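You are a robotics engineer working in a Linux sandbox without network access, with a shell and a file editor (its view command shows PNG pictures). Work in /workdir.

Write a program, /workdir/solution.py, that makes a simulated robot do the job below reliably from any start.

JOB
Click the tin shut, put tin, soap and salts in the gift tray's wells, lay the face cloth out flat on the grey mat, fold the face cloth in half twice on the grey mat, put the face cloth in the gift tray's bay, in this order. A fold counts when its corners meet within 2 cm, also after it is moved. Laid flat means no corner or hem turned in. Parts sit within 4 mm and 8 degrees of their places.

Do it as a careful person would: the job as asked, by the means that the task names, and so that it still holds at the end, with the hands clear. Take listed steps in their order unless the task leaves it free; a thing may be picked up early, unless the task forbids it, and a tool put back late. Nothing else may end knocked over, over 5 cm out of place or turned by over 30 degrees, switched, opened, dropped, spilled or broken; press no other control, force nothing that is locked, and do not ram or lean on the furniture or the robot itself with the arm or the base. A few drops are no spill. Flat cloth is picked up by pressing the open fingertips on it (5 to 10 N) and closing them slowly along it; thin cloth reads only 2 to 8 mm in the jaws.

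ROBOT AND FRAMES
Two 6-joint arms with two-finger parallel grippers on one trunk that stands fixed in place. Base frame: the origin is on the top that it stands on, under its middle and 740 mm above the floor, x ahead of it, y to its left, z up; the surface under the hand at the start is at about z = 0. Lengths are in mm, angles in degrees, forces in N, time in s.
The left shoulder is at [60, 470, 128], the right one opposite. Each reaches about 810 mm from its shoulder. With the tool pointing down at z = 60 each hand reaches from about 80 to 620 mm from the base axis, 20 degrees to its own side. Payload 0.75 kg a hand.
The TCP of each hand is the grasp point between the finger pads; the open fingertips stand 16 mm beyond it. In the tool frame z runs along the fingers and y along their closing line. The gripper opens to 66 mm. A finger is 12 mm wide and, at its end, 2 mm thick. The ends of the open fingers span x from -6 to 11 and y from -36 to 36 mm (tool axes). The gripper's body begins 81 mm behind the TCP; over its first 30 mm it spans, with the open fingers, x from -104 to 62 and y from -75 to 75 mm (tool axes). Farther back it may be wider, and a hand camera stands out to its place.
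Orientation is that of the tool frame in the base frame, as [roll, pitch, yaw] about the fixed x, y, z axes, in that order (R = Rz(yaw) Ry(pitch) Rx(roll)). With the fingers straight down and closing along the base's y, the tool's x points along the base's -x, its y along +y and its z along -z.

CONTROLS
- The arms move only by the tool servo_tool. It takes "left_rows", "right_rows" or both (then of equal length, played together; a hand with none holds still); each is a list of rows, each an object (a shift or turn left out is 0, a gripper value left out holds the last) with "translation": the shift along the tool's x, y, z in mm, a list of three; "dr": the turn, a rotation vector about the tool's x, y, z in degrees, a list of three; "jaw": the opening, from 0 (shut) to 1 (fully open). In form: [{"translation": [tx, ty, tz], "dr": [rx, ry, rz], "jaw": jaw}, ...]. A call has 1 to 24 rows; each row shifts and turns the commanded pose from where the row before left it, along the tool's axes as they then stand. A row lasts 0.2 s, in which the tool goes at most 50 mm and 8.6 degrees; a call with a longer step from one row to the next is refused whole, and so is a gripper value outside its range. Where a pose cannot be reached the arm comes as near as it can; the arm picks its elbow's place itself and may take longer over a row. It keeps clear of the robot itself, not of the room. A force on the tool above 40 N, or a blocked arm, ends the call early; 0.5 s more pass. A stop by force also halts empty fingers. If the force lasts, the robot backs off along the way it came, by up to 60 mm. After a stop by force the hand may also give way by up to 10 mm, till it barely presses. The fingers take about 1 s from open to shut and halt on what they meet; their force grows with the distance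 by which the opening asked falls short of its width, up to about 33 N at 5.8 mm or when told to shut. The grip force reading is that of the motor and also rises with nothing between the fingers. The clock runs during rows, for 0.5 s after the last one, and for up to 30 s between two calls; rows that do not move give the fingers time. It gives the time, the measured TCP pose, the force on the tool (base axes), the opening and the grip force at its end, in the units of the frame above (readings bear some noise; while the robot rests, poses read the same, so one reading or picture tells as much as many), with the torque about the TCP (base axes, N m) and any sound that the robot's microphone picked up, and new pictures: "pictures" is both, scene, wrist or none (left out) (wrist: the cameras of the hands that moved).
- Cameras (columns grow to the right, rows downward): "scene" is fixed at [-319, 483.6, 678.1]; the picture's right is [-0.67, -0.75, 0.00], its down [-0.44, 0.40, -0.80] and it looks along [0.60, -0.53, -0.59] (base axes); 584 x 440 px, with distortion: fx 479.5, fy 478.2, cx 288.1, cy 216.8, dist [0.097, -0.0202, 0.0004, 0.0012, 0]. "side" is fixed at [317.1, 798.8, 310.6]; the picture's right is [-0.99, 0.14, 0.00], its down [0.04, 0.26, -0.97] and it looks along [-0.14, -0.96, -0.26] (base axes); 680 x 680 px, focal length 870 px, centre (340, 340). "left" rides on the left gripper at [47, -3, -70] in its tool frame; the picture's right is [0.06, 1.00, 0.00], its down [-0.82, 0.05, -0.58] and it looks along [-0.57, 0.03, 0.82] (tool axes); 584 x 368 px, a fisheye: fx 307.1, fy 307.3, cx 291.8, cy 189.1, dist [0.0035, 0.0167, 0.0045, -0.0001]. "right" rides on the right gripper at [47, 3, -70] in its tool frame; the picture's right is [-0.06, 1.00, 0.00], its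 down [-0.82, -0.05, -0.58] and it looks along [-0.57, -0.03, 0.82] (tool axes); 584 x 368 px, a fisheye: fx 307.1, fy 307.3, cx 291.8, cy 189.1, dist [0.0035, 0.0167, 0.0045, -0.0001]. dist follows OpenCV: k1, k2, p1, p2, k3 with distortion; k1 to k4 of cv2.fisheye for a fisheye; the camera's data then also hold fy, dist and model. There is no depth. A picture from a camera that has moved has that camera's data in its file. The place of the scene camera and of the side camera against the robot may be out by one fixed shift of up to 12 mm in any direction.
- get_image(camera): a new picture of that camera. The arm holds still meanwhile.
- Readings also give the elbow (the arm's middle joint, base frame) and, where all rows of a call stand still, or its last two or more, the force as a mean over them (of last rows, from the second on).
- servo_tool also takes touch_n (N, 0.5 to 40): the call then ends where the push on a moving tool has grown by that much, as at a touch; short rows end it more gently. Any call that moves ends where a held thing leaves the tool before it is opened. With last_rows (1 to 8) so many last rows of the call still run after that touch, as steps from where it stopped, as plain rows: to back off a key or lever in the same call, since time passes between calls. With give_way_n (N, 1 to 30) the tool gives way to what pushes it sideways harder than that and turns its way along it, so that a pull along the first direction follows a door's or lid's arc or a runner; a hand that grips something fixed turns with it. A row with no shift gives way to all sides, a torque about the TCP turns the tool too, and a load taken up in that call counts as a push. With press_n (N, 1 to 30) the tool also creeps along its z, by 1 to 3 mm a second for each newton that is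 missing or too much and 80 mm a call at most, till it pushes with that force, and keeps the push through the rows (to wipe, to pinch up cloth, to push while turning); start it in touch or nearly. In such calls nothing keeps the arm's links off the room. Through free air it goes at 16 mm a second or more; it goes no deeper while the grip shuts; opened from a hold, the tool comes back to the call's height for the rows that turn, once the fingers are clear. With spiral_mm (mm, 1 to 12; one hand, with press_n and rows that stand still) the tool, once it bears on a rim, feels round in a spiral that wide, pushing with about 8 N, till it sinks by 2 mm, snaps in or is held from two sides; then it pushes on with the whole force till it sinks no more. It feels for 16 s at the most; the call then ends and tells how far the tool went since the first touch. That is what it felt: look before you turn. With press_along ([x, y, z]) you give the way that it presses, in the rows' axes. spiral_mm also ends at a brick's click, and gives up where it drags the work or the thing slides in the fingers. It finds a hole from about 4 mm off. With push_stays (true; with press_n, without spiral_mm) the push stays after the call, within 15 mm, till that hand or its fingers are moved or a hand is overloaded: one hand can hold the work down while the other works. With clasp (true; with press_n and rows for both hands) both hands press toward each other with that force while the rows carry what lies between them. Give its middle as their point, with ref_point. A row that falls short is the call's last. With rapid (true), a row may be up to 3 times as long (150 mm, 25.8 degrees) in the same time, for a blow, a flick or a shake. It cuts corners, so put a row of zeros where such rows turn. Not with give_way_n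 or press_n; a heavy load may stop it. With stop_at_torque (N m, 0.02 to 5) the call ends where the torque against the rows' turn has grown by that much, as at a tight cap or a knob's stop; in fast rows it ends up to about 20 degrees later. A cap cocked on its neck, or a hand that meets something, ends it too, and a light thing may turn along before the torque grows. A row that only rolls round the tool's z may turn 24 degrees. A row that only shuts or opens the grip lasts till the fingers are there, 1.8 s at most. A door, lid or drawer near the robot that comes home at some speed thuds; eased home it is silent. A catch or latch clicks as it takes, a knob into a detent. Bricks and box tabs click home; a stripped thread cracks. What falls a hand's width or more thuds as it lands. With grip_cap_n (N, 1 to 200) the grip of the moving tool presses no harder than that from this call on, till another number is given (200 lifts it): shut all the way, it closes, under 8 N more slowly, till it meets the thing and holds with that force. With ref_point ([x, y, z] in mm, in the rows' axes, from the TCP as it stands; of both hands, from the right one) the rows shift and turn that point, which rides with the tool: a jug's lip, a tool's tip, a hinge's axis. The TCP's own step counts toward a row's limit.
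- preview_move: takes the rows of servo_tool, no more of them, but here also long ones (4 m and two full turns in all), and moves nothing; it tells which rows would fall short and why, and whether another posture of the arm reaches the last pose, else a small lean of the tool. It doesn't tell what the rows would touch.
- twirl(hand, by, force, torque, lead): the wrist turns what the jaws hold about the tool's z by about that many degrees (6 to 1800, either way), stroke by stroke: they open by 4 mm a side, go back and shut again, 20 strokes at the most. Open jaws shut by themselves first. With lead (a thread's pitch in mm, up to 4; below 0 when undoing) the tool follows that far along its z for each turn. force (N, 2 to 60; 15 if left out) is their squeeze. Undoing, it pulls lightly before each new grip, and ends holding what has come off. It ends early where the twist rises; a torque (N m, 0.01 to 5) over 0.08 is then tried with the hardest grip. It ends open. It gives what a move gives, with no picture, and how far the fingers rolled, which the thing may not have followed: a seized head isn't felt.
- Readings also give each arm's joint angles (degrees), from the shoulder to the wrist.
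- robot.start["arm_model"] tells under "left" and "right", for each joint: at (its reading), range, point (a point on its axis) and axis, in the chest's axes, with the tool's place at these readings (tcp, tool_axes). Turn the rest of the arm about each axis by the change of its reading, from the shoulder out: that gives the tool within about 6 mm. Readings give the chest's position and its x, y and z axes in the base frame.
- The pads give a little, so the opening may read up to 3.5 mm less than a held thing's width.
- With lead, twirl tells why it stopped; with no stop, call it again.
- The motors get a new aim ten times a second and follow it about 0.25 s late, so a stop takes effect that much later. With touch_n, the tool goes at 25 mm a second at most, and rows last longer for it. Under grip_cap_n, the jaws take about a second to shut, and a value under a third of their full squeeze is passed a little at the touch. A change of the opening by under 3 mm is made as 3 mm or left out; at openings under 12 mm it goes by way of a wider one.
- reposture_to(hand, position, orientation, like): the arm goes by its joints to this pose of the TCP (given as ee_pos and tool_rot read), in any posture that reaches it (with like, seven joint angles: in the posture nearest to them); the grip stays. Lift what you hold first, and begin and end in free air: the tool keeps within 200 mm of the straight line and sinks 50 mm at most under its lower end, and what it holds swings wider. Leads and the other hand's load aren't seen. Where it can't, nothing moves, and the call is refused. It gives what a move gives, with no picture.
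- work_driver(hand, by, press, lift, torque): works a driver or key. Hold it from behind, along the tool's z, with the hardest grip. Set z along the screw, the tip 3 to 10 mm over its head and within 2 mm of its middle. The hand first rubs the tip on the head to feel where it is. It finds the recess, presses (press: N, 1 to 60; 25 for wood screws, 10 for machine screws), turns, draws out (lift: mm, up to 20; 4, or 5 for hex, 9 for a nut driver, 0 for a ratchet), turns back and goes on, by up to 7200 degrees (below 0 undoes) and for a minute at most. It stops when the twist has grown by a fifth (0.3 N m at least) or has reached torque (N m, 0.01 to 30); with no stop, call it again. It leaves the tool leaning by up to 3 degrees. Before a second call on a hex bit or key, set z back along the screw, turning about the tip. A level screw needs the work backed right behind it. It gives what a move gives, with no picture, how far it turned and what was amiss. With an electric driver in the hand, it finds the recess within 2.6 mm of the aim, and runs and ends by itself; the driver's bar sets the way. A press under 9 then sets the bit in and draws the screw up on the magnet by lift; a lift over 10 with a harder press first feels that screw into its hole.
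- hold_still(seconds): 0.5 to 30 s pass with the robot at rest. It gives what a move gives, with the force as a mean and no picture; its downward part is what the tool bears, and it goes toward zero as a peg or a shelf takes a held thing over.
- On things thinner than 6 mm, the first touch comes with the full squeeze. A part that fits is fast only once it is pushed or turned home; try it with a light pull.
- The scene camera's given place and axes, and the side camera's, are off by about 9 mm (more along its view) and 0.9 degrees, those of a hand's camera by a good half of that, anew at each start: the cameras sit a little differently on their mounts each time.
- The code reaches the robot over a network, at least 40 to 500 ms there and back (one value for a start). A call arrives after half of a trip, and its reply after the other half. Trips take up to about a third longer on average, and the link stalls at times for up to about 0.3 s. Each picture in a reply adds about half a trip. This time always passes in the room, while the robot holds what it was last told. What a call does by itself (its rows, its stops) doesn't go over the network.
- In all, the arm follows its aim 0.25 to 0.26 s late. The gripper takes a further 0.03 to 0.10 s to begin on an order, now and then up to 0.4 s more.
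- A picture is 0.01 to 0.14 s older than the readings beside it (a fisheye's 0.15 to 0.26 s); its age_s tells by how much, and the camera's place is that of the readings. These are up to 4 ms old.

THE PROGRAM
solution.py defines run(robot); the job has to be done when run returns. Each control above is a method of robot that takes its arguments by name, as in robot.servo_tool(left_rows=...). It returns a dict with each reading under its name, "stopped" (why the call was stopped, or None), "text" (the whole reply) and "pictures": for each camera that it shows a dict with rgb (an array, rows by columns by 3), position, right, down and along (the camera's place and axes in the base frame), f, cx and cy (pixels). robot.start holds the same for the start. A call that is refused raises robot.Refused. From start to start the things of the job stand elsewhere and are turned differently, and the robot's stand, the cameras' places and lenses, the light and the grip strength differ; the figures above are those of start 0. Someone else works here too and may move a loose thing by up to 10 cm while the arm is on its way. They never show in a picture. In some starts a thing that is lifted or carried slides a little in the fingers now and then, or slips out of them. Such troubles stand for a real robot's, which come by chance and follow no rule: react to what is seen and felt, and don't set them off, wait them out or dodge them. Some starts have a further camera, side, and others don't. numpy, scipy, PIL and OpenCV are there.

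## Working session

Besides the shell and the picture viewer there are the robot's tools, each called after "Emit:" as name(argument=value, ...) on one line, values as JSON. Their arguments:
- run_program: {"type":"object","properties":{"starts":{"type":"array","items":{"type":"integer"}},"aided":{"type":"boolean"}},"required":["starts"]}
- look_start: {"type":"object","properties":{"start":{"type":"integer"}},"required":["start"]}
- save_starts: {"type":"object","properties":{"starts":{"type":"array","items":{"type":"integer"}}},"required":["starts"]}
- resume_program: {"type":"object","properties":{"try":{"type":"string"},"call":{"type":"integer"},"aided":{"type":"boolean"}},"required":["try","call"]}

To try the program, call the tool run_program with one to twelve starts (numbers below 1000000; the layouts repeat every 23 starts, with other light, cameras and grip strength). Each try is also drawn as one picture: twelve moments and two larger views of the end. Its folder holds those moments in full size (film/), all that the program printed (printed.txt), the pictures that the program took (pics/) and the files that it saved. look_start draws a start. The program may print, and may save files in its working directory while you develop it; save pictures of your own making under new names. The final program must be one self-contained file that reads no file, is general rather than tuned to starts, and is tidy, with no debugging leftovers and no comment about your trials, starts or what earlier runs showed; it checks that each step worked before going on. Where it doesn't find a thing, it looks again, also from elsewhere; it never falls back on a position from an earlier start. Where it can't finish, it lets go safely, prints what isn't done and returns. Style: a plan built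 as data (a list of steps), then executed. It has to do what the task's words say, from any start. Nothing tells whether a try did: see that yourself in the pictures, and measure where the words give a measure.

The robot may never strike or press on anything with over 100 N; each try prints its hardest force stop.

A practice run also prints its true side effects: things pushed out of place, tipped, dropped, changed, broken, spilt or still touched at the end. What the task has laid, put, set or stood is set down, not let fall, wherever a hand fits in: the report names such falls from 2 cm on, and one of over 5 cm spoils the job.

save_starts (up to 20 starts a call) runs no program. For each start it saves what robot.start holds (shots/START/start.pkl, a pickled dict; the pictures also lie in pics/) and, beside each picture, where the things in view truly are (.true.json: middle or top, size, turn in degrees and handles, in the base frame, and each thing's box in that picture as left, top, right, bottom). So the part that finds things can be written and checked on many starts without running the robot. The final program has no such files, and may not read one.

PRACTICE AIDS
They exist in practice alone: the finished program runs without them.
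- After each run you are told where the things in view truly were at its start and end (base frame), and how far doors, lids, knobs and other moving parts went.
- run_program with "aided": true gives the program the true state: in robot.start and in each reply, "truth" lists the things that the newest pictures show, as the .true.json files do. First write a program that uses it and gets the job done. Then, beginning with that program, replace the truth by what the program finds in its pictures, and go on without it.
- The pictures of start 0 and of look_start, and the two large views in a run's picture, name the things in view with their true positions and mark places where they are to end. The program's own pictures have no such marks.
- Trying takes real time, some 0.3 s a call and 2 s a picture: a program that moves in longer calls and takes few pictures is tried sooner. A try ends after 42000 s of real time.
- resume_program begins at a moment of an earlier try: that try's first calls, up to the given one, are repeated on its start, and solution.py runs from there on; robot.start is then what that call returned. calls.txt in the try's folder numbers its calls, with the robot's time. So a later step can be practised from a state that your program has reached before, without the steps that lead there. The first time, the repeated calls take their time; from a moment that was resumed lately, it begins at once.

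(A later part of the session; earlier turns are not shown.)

```bash
cd /workdir; cat src/h_hands.py src/z_plan.py
```

```text
# ---------------------------------------------------------------- cloth moves

class Hem:
    """One hand's part in a fold. It takes the hem `inset` from a corner, one finger beyond the hem, and turns it
    over till that corner lies `bias` off the lying one. Both come with their neighbours along their hems."""

    DEPTH, GAP, DRAG, RISE, LEAN, OPEN = 46.0, 60.0, 25.0, 85.0, 45, 40.0
    FLAP, EDGE, SKIM = {1: (1.0, 19.5), 2: (0.4, 26.5)}, {1: 3.0, 2: 15.0}, 3.0

    def __init__(self, arm, corners, lying, inset, layers, bias=(0.0, 0.0), twist=0.0, length=CLOTH_SIDE):
        self.arm, self.inset, self.layers, self.bias, self.length = arm, inset, layers, bias, length
        self.corner, self.along = corners[0], unit(corners[1] - corners[0])
        self.lying, self.lying_along = lying[0], unit(lying[1] - lying[0])
        self.side = np.sign(across(self.along) @ (self.lying - self.corner))
        self.way = across(self.along) * self.side
        self.twist = twist + wrap(bearing(self.lying_along) - bearing(self.along))
        self.tilt = self.end_tilt = self.lean = 0.0
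        self.taut = None

    def upright(self):
        point = self.corner + self.along * self.inset + self.way * (self.DEPTH - self.GAP / 2)
        yaw = bearing(self.along if self.layers == 1 else -self.along)
        return stance(point, 0, self.arm.facing(point, yaw), self.along * self.tilt)

    def grip(self, height=0.0):
        """The pose for the pinch, leaning so that one finger meets the cloth as the other meets the mat."""
        back = -self.along * height * math.tan(math.radians(self.tilt))
        return swung(shifted(self.upright(), back, height), self.way * (2 + 2.5 * self.layers))

    def drawn(self, draw):
        return shifted(self.upright(), -self.way * draw, LAYER * self.layers + 6)

    def end(self):
        """Where to let go. The flap in the jaws grows with what the taut cloth lacks of its length."""
        flap = np.polyval(self.FLAP[self.layers], self.length - (self.lying - self.taut[:2]) @ self.way)
        along = heading(bearing(self.along) + self.twist)
        point = self.lying + self.bias + along * self.inset - across(along) * self.side * flap
        height = LAYER * (self.layers + 1) + self.OPEN / 2 * math.sin(math.radians(self.lean))
        return stance(point, height, self.taut[3] + self.twist, along * self.end_tilt)

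    def arc(self, tenths):
        """Poses along the way over. At the top the fingers keep out of the camera's line to the lying corner;
        then they come to lean so that the flap falls forward."""
        end, aside = self.end(), -self.along * (4 + self.end_tilt / 2) * (self.layers > 1)
        return [swung(self.taut + (end - self.taut) * (1 - math.cos(angle)) / 2
                      + np.r_[0, 0, self.RISE, 0, aside] * math.sin(angle),
                      -self.way * self.lean * np.clip(angle - math.pi / 2, 0, 1))
                for angle in np.multiply(tenths, math.pi / 10)]

    def release(self):
        """The poses by which the open fingers draw out from under the flap."""
        end = self.arc([10])[0]
        out = end - np.r_[50 * tool_frame(end)[:3, 2], 0, 0, 0]
        return [out, swung(shifted(out, up=30), self.way * self.lean)]

    def wipe(self):
        """The poses by which shut fingertips sweep over the flap, just above it, to push out what stands in a ridge."""
        along, end = heading(bearing(self.along) + self.twist), self.end()
        point = self.lying + self.bias + along * 25
        return [np.r_[point - across(along) * self.side * back, 2 * LAYER * self.layers + up, end[3:]]
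                for back, up in ((85, 35), (85, self.SKIM + 5), (80, self.SKIM), (10, self.SKIM), (10, 40))]

    def trial(self, changes):
        other = copy.copy(self)
        vars(other).update(changes)
        return other

    def first_poses(self, draw):
        return [shifted(self.drawn(draw), up=35), self.drawn(draw), self.grip(), self.grip(60)]

    def last_poses(self, draw):
        trial = self.trial({"taut": self.drawn(draw), "lying": self.lying - self.way * (draw + self.DRAG)})
        return trial.release() + trial.arc((10, 9, 8, 6, 4, 2)) + trial.wipe()[::3] * (self.layers > 1)


class Hands:
    """The ways of looking at, sliding, pinching and laying cloth."""

    VIEWS = ((470, 150, -20), (520, -150, -20), (520, 90, -20), (540, -90, -20), (540, 0, -20))

    def __init__(self, world):
        self.world, self.rig = world, world.rig
        self.left, self.right = world.arms

    def glance(self, arm, point, distance, twist, tilt, height):
        """The cloth in two pictures from one pose, the fingers open and shut, each filling in the other."""
        self.world.park(self.left if arm is self.right else self.right)
        camera = self.world.look(arm, point, distance, twist, tilt, 25)
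        if camera is None:
            return None
        self.rig.stay([arm], 6, jaw=0, pictures="wrist")
        shut = self.world.camera(arm)
        darker = cv2.GaussianBlur(brightness(camera.rgb) - brightness(shut.rgb), (0, 0), 1.5) > 30
        hidden = ndimage.binary_dilation(ndimage.binary_opening(darker, iterations=2), iterations=4)
        shut.rgb = np.where(hidden[..., None], camera.rgb, shut.rgb)
        return ClothView(shut, height)

    def view(self, arm, point, height=CLOTH_HEIGHT, scale=1.0):
        """The most complete view that can be had of the cloth near a point; None if it does not show."""
        best = None
        for distance, twist, tilt in self.VIEWS:
            view = self.glance(arm, point, distance * scale, twist, tilt, height)
            if view is None or view.area < 3000:
                if best is None and view is not None:
                    return None
                continue
            print("   view", view.middle, "area %.2f" % (view.area / CLOTH_SIDE ** 2), "open %.2f" % view.open.mean())  # DEBUG
            best = view if best is None or view.open.mean() > best.open.mean() else best
            if view.whole:
                break
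            point = view.middle
        return best

    def fits(self, arm, pose):
        return self.world.headroom(pose) > 6 and self.world.can_stand(arm, pose, 20)

    def leaned(self, arm, pose, axis=None, most=45):
        """The pose with the least added lean that suits the arm, along `axis` if given; None if there is none."""
        ways = [heading(arm.outward(pose) + more) for more in (0, 45, -45, 90, -90, 135, -135, 180)]
        for lean in range(0, most + 1, 3):
            for way in (ways if axis is None else [axis, -axis])[:None if lean else 1]:
                candidate = pose + np.r_[0, 0, 0, 0, way * lean]
                if self.fits(arm, candidate):
                    return candidate
        return None

    def reach(self, arm, pose, axis=None):
        found = self.leaned(arm, pose, axis)
        if found is None:
            print("! unreachable", arm.side, pose)  # DEBUG
            raise Trouble("the face cloth is out of the " + arm.side + " hand's reach")
        return found

    def come_down(self, poses, gap, height):
        """Bring the fingertips from above to `height` over their poses."""
        if len(poses) == 1:
            self.world.park(self.left if self.right in poses else self.right)
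        return all(self.world.travel(arm, self.reach(arm, shifted(pose, up=60)), jaw=gap, rest=0)
                   for arm, pose in sorted(poses.items(), key=lambda item: item[0] is self.left)) and all(
            self.rig.move({arm: [shifted(pose, up=up)] for arm, pose in poses.items()}, speed=70, rest=0)
            for up in (height + 8, height))

    def rise(self, arms, jaw=None):
        self.rig.move({arm: [self.leaned(arm, shifted(arm.goal, up=50)) if self.fits(arm, arm.goal)
                             else shifted(arm.goal, up=50)] for arm in arms}, speed=120, rest=0, jaw=jaw)

    def slide(self, strokes, force=4.0, height=9):
        """Press shut fingertips on the cloth and draw it along; `strokes` gives each arm's line of points."""
        for apart in (8, 16, 24, 32):
            paths = {}
            for arm, points in strokes.items():
                side = 1 if arm is self.right else -1
                poses = [stance(point, 0, 90 * side, (-6, apart * side)) if len(strokes) > 1
                         else stance(point, 0, arm.outward(np.mean(points, 0))) for point in points]
                paths[arm] = np.array([self.reach(arm, pose) for pose in poses])
            if len(paths) == 1 or min(room_between(*poses) for poses in zip(*paths.values())) > 15:
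                break
        else:
            raise Trouble("the hands have no room side by side")
        if self.come_down({arm: path[0] for arm, path in paths.items()}, 0, height):
            run = np.r_[0, np.cumsum(np.max([norm(np.diff(path[:, :2], axis=0)) for path in paths.values()], 0) + 1)]
            marks = np.r_[np.linspace(0, run[-1], int(np.clip(run[-1] / 18, 3, 16)) + 1)[1:], run[-1]]
            self.rig.play({arm: [None] * 7 + [shifted(np.array([np.interp(mark, run, values) for values in path.T]),
                                                      up=height) for mark in marks]
                           for arm, path in paths.items()}, press_n=force)
        self.rise(strokes)

    def pinch(self, grips, height, force, gap):
        """Press the open fingertips down from `height` over their poses and close them slowly."""
        down = np.mean([-tool_frame(pose)[2, :3] for pose in grips.values()], 0)
        if all(self.rig.move({arm: [shifted(pose, up=up)] for arm, pose in grips.items()}, speed=70, rest=0)
               for up in (height + 9, height)):
            for still in (7, 3, 3):
                if self.rig.stay(grips, still + 4, press_n=force, press_along=unit(down).tolist(),
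                                 jaw={arm: min(arm.gap, gap) * np.r_[np.ones(still), 2 / 3, 1 / 3, 0] for arm in grips}):
                    break
        if not self.holds(grips):
            raise Trouble("the face cloth was not caught")

    def holds(self, arms):
        return all(2.5 < arm.gap < 30 and arm.grip > 2 for arm in arms)

    def carry(self, paths, speed, **options):
        if not (self.rig.move(paths, speed=speed, **options) and self.holds(paths)):
            raise Trouble("the face cloth slipped from the fingers")

    def suit(self, hems, options, poses):
        """Give each hem one of the earliest options whose poses suit its arm and keep the hands apart."""
        fitting = []
        for hem in hems:
            trials = ((rank, option, poses(hem.trial(option))) for rank, option in enumerate(options))
            fitting.append(list(islice((trial for trial in trials if all(self.fits(hem.arm, pose) for pose in trial[2])), 6)))
        for choice in sorted(product(*fitting), key=lambda choice: sum(rank ** 2 for rank, _, _ in choice)):
            if len(hems) == 1 or min(map(room_between, choice[0][2], choice[1][2])) > 35:
                for hem, (_, option, _) in zip(hems, choice):
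                    vars(hem).update(option)
                return True
        return False

    def lay_out_moves(self, hems, draw):
        """Tilt the hands as little, and lean them at the end as far, as may be; the draw, cut short if need be."""
        starts = [{"tilt": tilt} for tilt in sorted(range(-36, 37, 4), key=abs)]
        ends = [{"lean": lean, "end_tilt": tilt}
                for lean in range(Hem.LEAN, -1, -5) for tilt in sorted(range(-24, 25, 4), key=abs)]
        for draw in np.r_[np.arange(draw, 10, -12), 10]:
            if (self.suit(hems, starts, lambda hem: hem.first_poses(draw))
                    and self.suit(hems, ends, lambda hem: hem.last_poses(draw))):
                return draw
        raise Trouble("there is no room to fold the face cloth")

    def close_view(self, arm, height):
        """The cloth in the newest picture, from close by; what is dark beyond and between the fingertips is shadow."""
        camera = self.world.camera(arm)
        tips = camera.pixels(carry(arm.true_tool(), TIP + np.outer([-1, 1], [0, arm.gap / 2, 0])))
        rows, columns = np.indices(camera.rgb.shape[:2])
        between = np.abs(columns - tips[:, 0].mean()) < np.ptp(tips[:, 0]) / 2 - 15
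        return ClothView(camera, height, between | (rows < tips[:, 1].min() - 20))

    def sight_corner(self, hem, corner, legs):
        found = self.close_view(hem.arm, Hem.EDGE[hem.layers]).corner_near(corner, legs)
        print("!  corner", None if found is None else (found - corner).round(1))  # DEBUG
        return found

    def aim(self, hems):
        """From the top of the arc, see where the lying corners are; a cloth that has swung round lands askew."""
        seen = [self.sight_corner(hem, hem.lying, (hem.lying_along * 90, -hem.way * 70)) for hem in hems]
        if all(corner is not None for corner in seen):
            swing = (seen[0] - hems[0].lying - seen[-1] + hems[-1].lying) @ hems[0].way
            for hem in hems:
                hem.bias = hem.bias - hems[0].along * 0.36 * np.clip(swing, -14, 14)
        for hem, corner in zip(hems, seen):
            hem.lying = hem.lying if corner is None else corner

    def turn_over(self, hems, draw):
        """Pinch the hems, draw the cloth taut, carry them over onto the lying corners and let the flaps fall."""
        rig, arms, thickness = self.rig, [hem.arm for hem in hems], LAYER * hems[0].layers
        draw = self.lay_out_moves(hems, draw)
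        print("!  plan", round(draw), [(h.tilt, h.lean, h.end_tilt) for h in hems], uv(self, hems[0].way, hems[0].lying))  # DEBUG
        if self.left not in arms:
            self.world.park(self.left)
        for hem in hems[::-1]:
            self.world.travel(hem.arm, hem.grip(60), jaw=Hem.GAP, rest=0)
        rig.move({hem.arm: [hem.grip(45)] for hem in hems}, speed=70, rest=2, pictures="wrist")
        for hem in hems:
            hem.corner = self.sight_corner(hem, hem.corner, (hem.along * 90, hem.way * 60))
            if hem.corner is None:
                raise Trouble("the face cloth is not where it was")
        self.pinch({hem.arm: hem.grip() for hem in hems}, thickness + 3, 6, Hem.GAP)
        print("!  took", [arm.gap for arm in arms], [(hem.arm.pose() - hem.grip())[:3].round() for hem in hems], uv(self, hems[0].way, hems[0].lying))  # DEBUG
        slid = np.mean([(hem.arm.pose() - hem.grip())[:2] @ hem.along for hem in hems])
        for hem in hems:
            hem.inset += slid
        self.carry({hem.arm: [hem.drawn(3), hem.drawn(draw)] for hem in hems}, 70)
        for hem in hems:
            hem.taut = np.r_[hem.arm.pose()[:3], hem.arm.goal[3:]]
            hem.lying = hem.lying - hem.way * (draw + Hem.DRAG)
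        print("!  taut", [hem.taut[:3].round(1) for hem in hems], uv(self, hems[0].way, hems[0].lying))  # DEBUG
        self.carry({hem.arm: hem.arc(range(1, 6)) for hem in hems}, 90, rest=2, pictures="wrist")
        self.aim(hems)
        print("!  apex", ["%.1f" % (hem.length - (hem.lying - hem.taut[:2]) @ hem.way) for hem in hems], uv(self, hems[0].way, hems[0].lying))  # DEBUG
        self.carry({hem.arm: hem.arc(range(6, 10)) for hem in hems}, 80, rest=0)
        self.carry({hem.arm: hem.arc([10]) for hem in hems}, 60)
        print("!  down", [(arm.pose() - arm.goal)[:3].round() for arm in arms], uv(self, hems[0].way, hems[0].lying))  # DEBUG
        rig.stay(arms, 3, jaw=Hem.OPEN)
        print("!  open", uv(self, hems[0].way, hems[0].lying))  # DEBUG
        rig.move({hem.arm: hem.release() for hem in hems}, speed=70, rest=2, pictures="wrist")
        print("!  done", uv(self, hems[0].way, hems[0].lying), tell(self, hems[0].way))  # DEBUG

    def wipe(self, hem):
        poses = hem.wipe()
        self.rig.go(hem.arm, *poses[:2], speed=80, jaw=0)
        self.rig.go(hem.arm, *poses[2:4], speed=50)
        self.rig.go(hem.arm, poses[4], speed=80, rest=4, jaw=FULL_GAP, pictures="wrist")
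        print("!  wiped", uv(self, hem.way, hem.lying), tell(self, hem.way))  # DEBUG


# ---------------------------------------------------------------- the plan

Step = namedtuple("Step", "name action mend", defaults=[None])
MOST_MENDS = 4


def plan(world):
    """The steps in their order. After a trouble, a step's `mend` tells which action to go on from."""
    packer = Packer(world)
    folder = Folder(world, packer)
    return [
        Step("find the gift tray and the grey mat", world.survey),
        Step("click the tin shut", packer.shut_tin),
        Step("put the tin in its well", partial(packer.fill_well, SHUT_TIN)),
        Step("put the soap in its well", partial(packer.fill_well, SOAP)),
        Step("put the salts in their well", partial(packer.fill_well, SALTS)),
        Step("make room on the mat", folder.make_room),
        Step("lay the face cloth out flat", folder.lay_flat, folder.next_action),
        Step("fold the face cloth in half", folder.fold_once, folder.next_action),
        Step("fold the face cloth in half again", folder.fold_twice, folder.next_action),
        Step("put the face cloth in the bay", folder.pack, folder.next_action),
        Step("have the gift tray where it stood", folder.put_tray_back),
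        Step("have the face cloth still folded", folder.inspect),
    ]


def clear_hands(world):
    """Set down whatever is held, let go, and take both hands up and away."""
    rig = world.rig
    for arm in world.arms:
        if arm.gap > 2 and arm.grip > 2:
            rig.go(arm, shifted(arm.goal, up=min(8 - arm.goal[2], 0)), touch_n=12)
            rig.stay([arm], 3, jaw=min(arm.gap + 30, FULL_GAP))
        if arm.goal[2] < 90:
            rig.go(arm, world.within_reach(arm, shifted(arm.goal, up=95 - arm.goal[2])), speed=100)
    for arm in world.arms[::-1]:
        world.travel(arm, world.rest_pose(arm))


def run(robot):
    world = World(Rig(robot))
    steps = plan(world)
    index, mends, troubled = 0, 0, False
    while index < len(steps):
        try:
            if troubled:
                index = [step.action for step in steps].index(steps[index].mend())
            steps[index].action()
            index, troubled = index + 1, False
        except (Trouble, robot.Refused) as trouble:
            print("! could not " + steps[index].name + ":", trouble)
            clear_hands(world)
            mends, troubled = mends + 1, True
            if steps[index].mend is None or mends > MOST_MENDS:
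                print("! not done:", "; ".join(step.name for step in steps[index:]))
                return
    clear_hands(world)
```

```bash
cd /workdir; grep -v "^ *$" runs/067_start218/trace.txt | cut -c1-200 | head -80
```

```text
! V 9
#1 t1.6 w2 L [272.  422.2 234. ] F[ 5. -2.  1.] g66.1/0 R [ 271.4 -422.2  236.4] F[3. 1. 4.] g66.1/0  
#2 t4.3 w8 L [255.7 167.9 342.5] F[-6.  5. -7.] g66.1/0 ['left'] 
   adjust 1 chi 0.08 0.6 [ 0.  -0.3 -0.2  1.5  0.7  0.3  0.1  0.3 -2.8  0.   0.   0.   0.  -0.   0.  -0.   0.  -0.  -0.  -0.   0.  -0.  -0.  -0. ] [257.2 162.7]
#3 t8.6 w14 L [260.3 144.7 260.1] F[ 5. -6.  3.] g66.1/0 ['left'] 
   adjust 2 chi 0.20 1.2 [-0.   0.1 -0.1  1.1  0.3 -0.2  4.6  0.9 -6.2  0.2  0.1  0.   0.  -0.  -0.  -0.  -0.  -0.   0.   0.  -0.   0.  -0.  -0. ] [257.9 165.4]
#4 t12.9 w20 L [194.4 160.6 155.7] F[ 1. -2.  3.] g66.1/0 ['left'] 
   adjust 3 chi 0.27 1.8 [ 0.   0.1 -0.1  0.9  0.2 -0.5  3.   1.5 -6.1  0.1  0.4  0.2 -0.  -0.  -0.  -0.   0.  -0.   0.  -0.  -0.   0.  -0.  -0. ] [260.4 166.2]
   adjust 4 chi 0.25 1.5 [ 0.   0.2 -0.   0.8  0.  -0.3  3.2  2.3 -6.8  0.2  0.3  0.5 -0.   0.   0.   0.   0.   0.  -0.   0.   0.   0.  -0.   0. ] [260.7 166.2]
#5 t17.4 w27 L [256.6 236.9 132.8] F[ 4. -5.  2.] g66.1/0 ['left'] 
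   adjust 5 chi 0.29 1.6 [-0.   0.1 -0.   0.7  0.1 -0.1  3.4  2.4 -6.8  0.3  0.2  0.5  0.   0.  -0.   0.   0.  -0.   0.  -0.   0.   0.  -0.  -0. ] [260.7 166.9]
   adjust 6 chi 0.29 1.5 [ 0.   0.1  0.   0.7  0.1 -0.2  3.3  2.4 -6.9  0.3  0.2  0.5 -0.   0.  -0.   0.  -0.   0.   0.  -0.   0.   0.  -0.   0. ] [260.6 166.9]
#6 t21.9 w34 L [320.5 162.4 231.4] F[-2.  6. -4.] g66.1/0 ['left'] 
   adjust 7 chi 0.33 1.8 [ 0.   0.2 -0.   0.7  0.2 -0.1  3.6  2.5 -6.9  0.3  0.1  0.5  0.   0.  -0.   0.   0.   0.  -0.  -0.   0.  -0.   0.   0. ] [261.  167.3]
#7 t26.2 w44 R [ 188.7 -163.5  342.6] F[-2. -4. -3.] g66.1/0 ['right'] 
   adjust 8 chi 0.35 1.8 [ 0.   0.2 -0.   0.7  0.2 -0.1  3.6  2.5 -6.9  0.3  0.1  0.5 -0.  -0.2 -0.2 -2.8 -0.6 -1.2  0.   0.1 -1.  -0.1  0.1  0. ] [261.  167.3]
#8 t31.4 w57 R [ 146.6 -212.8  284. ] F[ 1. -0.  3.] g66.1/0 ['right'] 
   adjust 9 chi 0.37 1.8 [-0.   0.2 -0.   0.7  0.2 -0.1  3.6  2.5 -6.9  0.3  0.1  0.5 -0.  -0.1 -0.2 -2.4 -0.4 -1.8 -4.   5.2 -0.3 -0.1  0.1  0. ] [261.  167.3]
   adjust 10 chi 0.40 1.8 [-0.7  0.3 -0.2  0.7  0.2  0.1  3.6  2.5 -6.9  0.3  0.1  0.5  0.5  0.3 -0.3 -2.4 -0.7 -1.1 -3.1  5.5 -1.8 -0.   0.3  0.2] [265.3 169.1]
#9 t36.3 w66 R [ 162.1 -183.2  204.6] F[2. 6. 2.] g66.1/0 ['right'] 
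   adjust 11 chi 0.40 1.8 [-0.6  0.3 -0.2  0.7  0.2  0.   3.6  2.5 -6.9  0.3  0.1  0.5  0.6  0.3 -0.2 -2.4 -0.7 -1.  -3.4  5.2 -2.1 -0.   0.4  0.3] [264.9 168.8]
   adjust 12 chi 0.40 1.8 [-0.6  0.3 -0.2  0.7  0.2  0.   3.6  2.5 -6.9  0.3  0.1  0.5  0.8  0.3 -0.2 -2.4 -0.8 -0.9 -3.8  5.4 -2.4 -0.   0.5  0.3] [264.7 168.6]
   adjust 13 chi 0.44 2.4 [-0.8  0.3 -0.2  0.7  0.2  0.1  3.6  2.5 -6.9  0.3  0.1  0.5  0.6  0.6 -0.1 -2.3 -1.  -1.5 -4.8  6.7 -3.6 -0.2  0.4  0.5] [265.6 169.2]
#10 t40.5 w74 R [ 217.  -258.6  307.1] F[-2. -4. -4.] g66.1/0 ['right'] 
   adjust 14 chi 0.43 2.7 [-0.7  0.3 -0.2  0.7  0.2  0.1  3.6  2.5 -6.9  0.3  0.1  0.5  0.7  0.5 -0.  -2.4 -1.  -1.3 -4.9  6.8 -3.6 -0.1  0.4  0.5] [265.4 169. ]
#11 t46.5 w82 L [278.3 391.9 237.2] F[ 5. -2.  3.] g66.1/0  
#12 t48.0 w83 L [273.1 421.6 235.2] F[ 5. -2.  2.] g66.1/0  
#13 t52.0 w89 R [ 271.8 -164.9  203.9] F[0. 1. 3.] g66.1/0 ['right'] 
   adjust 15 chi 0.42 2.9 [-0.7  0.4 -0.3  0.7  0.2  0.1  3.6  2.5 -6.9  0.3  0.1  0.5  0.8  0.5  0.  -2.5 -1.  -1.2 -5.   6.8 -3.6 -0.1  0.5  0.5] [265.3 168.7]
   adjust 16 chi 0.46 3.6 [-0.7  0.4 -0.3  0.7  0.2  0.1  3.6  2.5 -6.9  0.3  0.1  0.5  0.8  0.5  0.  -2.4 -1.  -1.2 -5.   6.7 -3.6 -0.1  0.5  0.5] [265.4 168.6]
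#14 t58.4 w98 R [ 267.7 -363.7  232.9] F[5. 3. 1.] g66.1/0  
#15 t60.5 w100 R [ 267.  -418.3  236.8] F[5. 1. 3.] g66.1/0  
#16 t65.9 w106 L [221.8 112.6 271.4] F[-2.  6. -3.] g66.1/0  
#17 t68.8 w110 L [204.5  -3.5 289.2] F[-1.  8. -4.] g66.1/0 ['left'] 
   adjust 17 chi 0.49 3.6 [-0.8  0.5 -0.4  0.7  0.2 -0.2  3.6  2.4 -6.9  0.3  0.1  0.5  0.8  0.5 -0.1 -2.4 -1.  -1.1 -5.   6.7 -3.6 -0.1  0.5  0.5] [266.2 168.7]
   adjust 18 chi 0.49 3.6 [-0.8  0.5 -0.4  0.7  0.2 -0.2  3.6  2.4 -6.9  0.3  0.1  0.5  0.7  0.6 -0.1 -2.4 -1.  -1.1 -5.   6.7 -3.6 -0.1  0.5  0.5] [266.2 168.8]
#18 t75.2 w119 L [154.4 -30.8 211.6] F[-2. 10. -4.] g66.1/0 ['left'] 
   adjust 19 chi 0.50 3.6 [-0.7  0.6 -0.4  0.6  0.3 -0.1  3.6  2.5 -6.9  0.3  0.   0.5  0.7  0.5 -0.  -2.4 -1.  -1.2 -5.   6.7 -3.6 -0.1  0.5  0.4] [266.  168.6]
#19 t79.3 w125 L [165.2 137.7 167.4] F[ 3. -7. -1.] g66.1/0 ['left'] 
   tray 235 0.79 [ 0.  -1.3]
   spot the lid 0.99 [-48.2 -85.    6. ]
   spot the open tin 0.58 [-49.   12.5   6. ]
   spot the soap 0.94 [ 49.4 -81.7   6. ]
   spot the salts 0.95 [51.4 15.1  6. ]
#20 t84.4 w132 L [273.9 198.3 165. ] F[-0.  0.  1.] g66.1/0 ['left'] 
   tray 196 0.73 [-0.1  1.3]
   spot the lid 0.95 [-48.2 -85.3   6. ]
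   spot the open tin 0.88 [-50.4  11.7   6. ]
   spot the soap 0.79 [ 48.5 -83.6   6. ]
   spot the salts 0.91 [50.7 13.6  6. ]
#21 t88.2 w137 L [174.  129.9 101.6] F[ 1. -1.  3.] g66.1/0 ['left'] 
   tray 129 0.78 [ 0.5 -1.6]
   spot the lid 0.99 [-48.2 -84.8   6. ]
#22 t90.2 w141 L [173.5 126.1  44.8] F[ 1. -1.  4.] g66.1/0 ['left'] 
   tray 83 0.77 [ 0.  -0.4]
   spot the lid 0.97 [-48.  -84.7   6. ]
#23 t91.5 w143 L [173.1 126.8  35.2] F[ 0. -1.  3.] g66.1/0  
#24 t92.6 w144 L [172.7 126.7  28.9] F[1. 0. 3.] g66.1/0  
#25 t93.6 w145 L [172.6 127.2  25.3] F[ 0. -1.  3.] g66.1/0  
#26 t95.1 w148 L [171.8 127.9  24.4] F[-0. -1.  6.] g50.8/33 ['left'] 
   in jaws 0.98 [ 1.  -0.1 -1.3] 50.8
#27 t98.2 w155 L [243.3 168.8  71.7] F[ 4. -6. -1.] g50.8/32 ['left'] 
   in jaws 0.98 [-0.2  0.   0.2] 50.8
   tray 151 0.76 [-0.2  1.6]
   spot the open tin 0.98 [-49.9  12.    6. ]
#28 t100.7 w160 L [230.9 206.1  71.9] F[ 4. -8. -0.] g50.8/33 ['left'] 
   in jaws 0.98 [-0.1  0.   0.2] 50.8
#29 t101.9 w162 L [231.9 206.1  67.2] F[ 0. -0.  3.] g50.8/33  
#30 t102.9 w164 L [232.4 205.5  64.4] F[ 0. -1.  4.] g50.8/33  
#31 t103.9 w165 L [233.9 206.6  60.7] F[ 1. -0.  4.] g50.8/33  
#32 t109.0 w176 L [231.9 205.3  52.2] F[ 3. -7. -1.] g50.8/33  
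   felt [-0.5 -0.9 -5.7  0.  -0.1 -0.1] [ 2.9 -7.  -0.7]
   half [-0.3 -0.5 -5.7  0.  -0.1 -0.1] [ 2.9 -7.  -0.7]
#33 t110.0 w178 L [231.7 205.8  51.4] F[ 1. -2.  1.] g50.8/33  
   down [-0.5  0.  -6.5  0.  -0.1 -0.1] [ 0.8 -1.9  1.2]
#34 t111.0 w180 L [231.7 205.9  51.3] F[-1.  0.  1.] g63.7/0  
#35 t112.4 w182 L [232.6 205.9 111. ] F[ 0. -1. -4.] g63.7/0  
#36 t114.0 w184 L [233.2 205.5  89. ] F[ 0. -1.  4.] g0.0/23  
#37 t115.3 w185 L [232.9 204.8  71.6] F[ 0. -1.  4.] g0.0/23  
#38 t116.3 w186 L [232.5 204.8  65. ] F[ 0. -1.  4.] g0.0/23  
```

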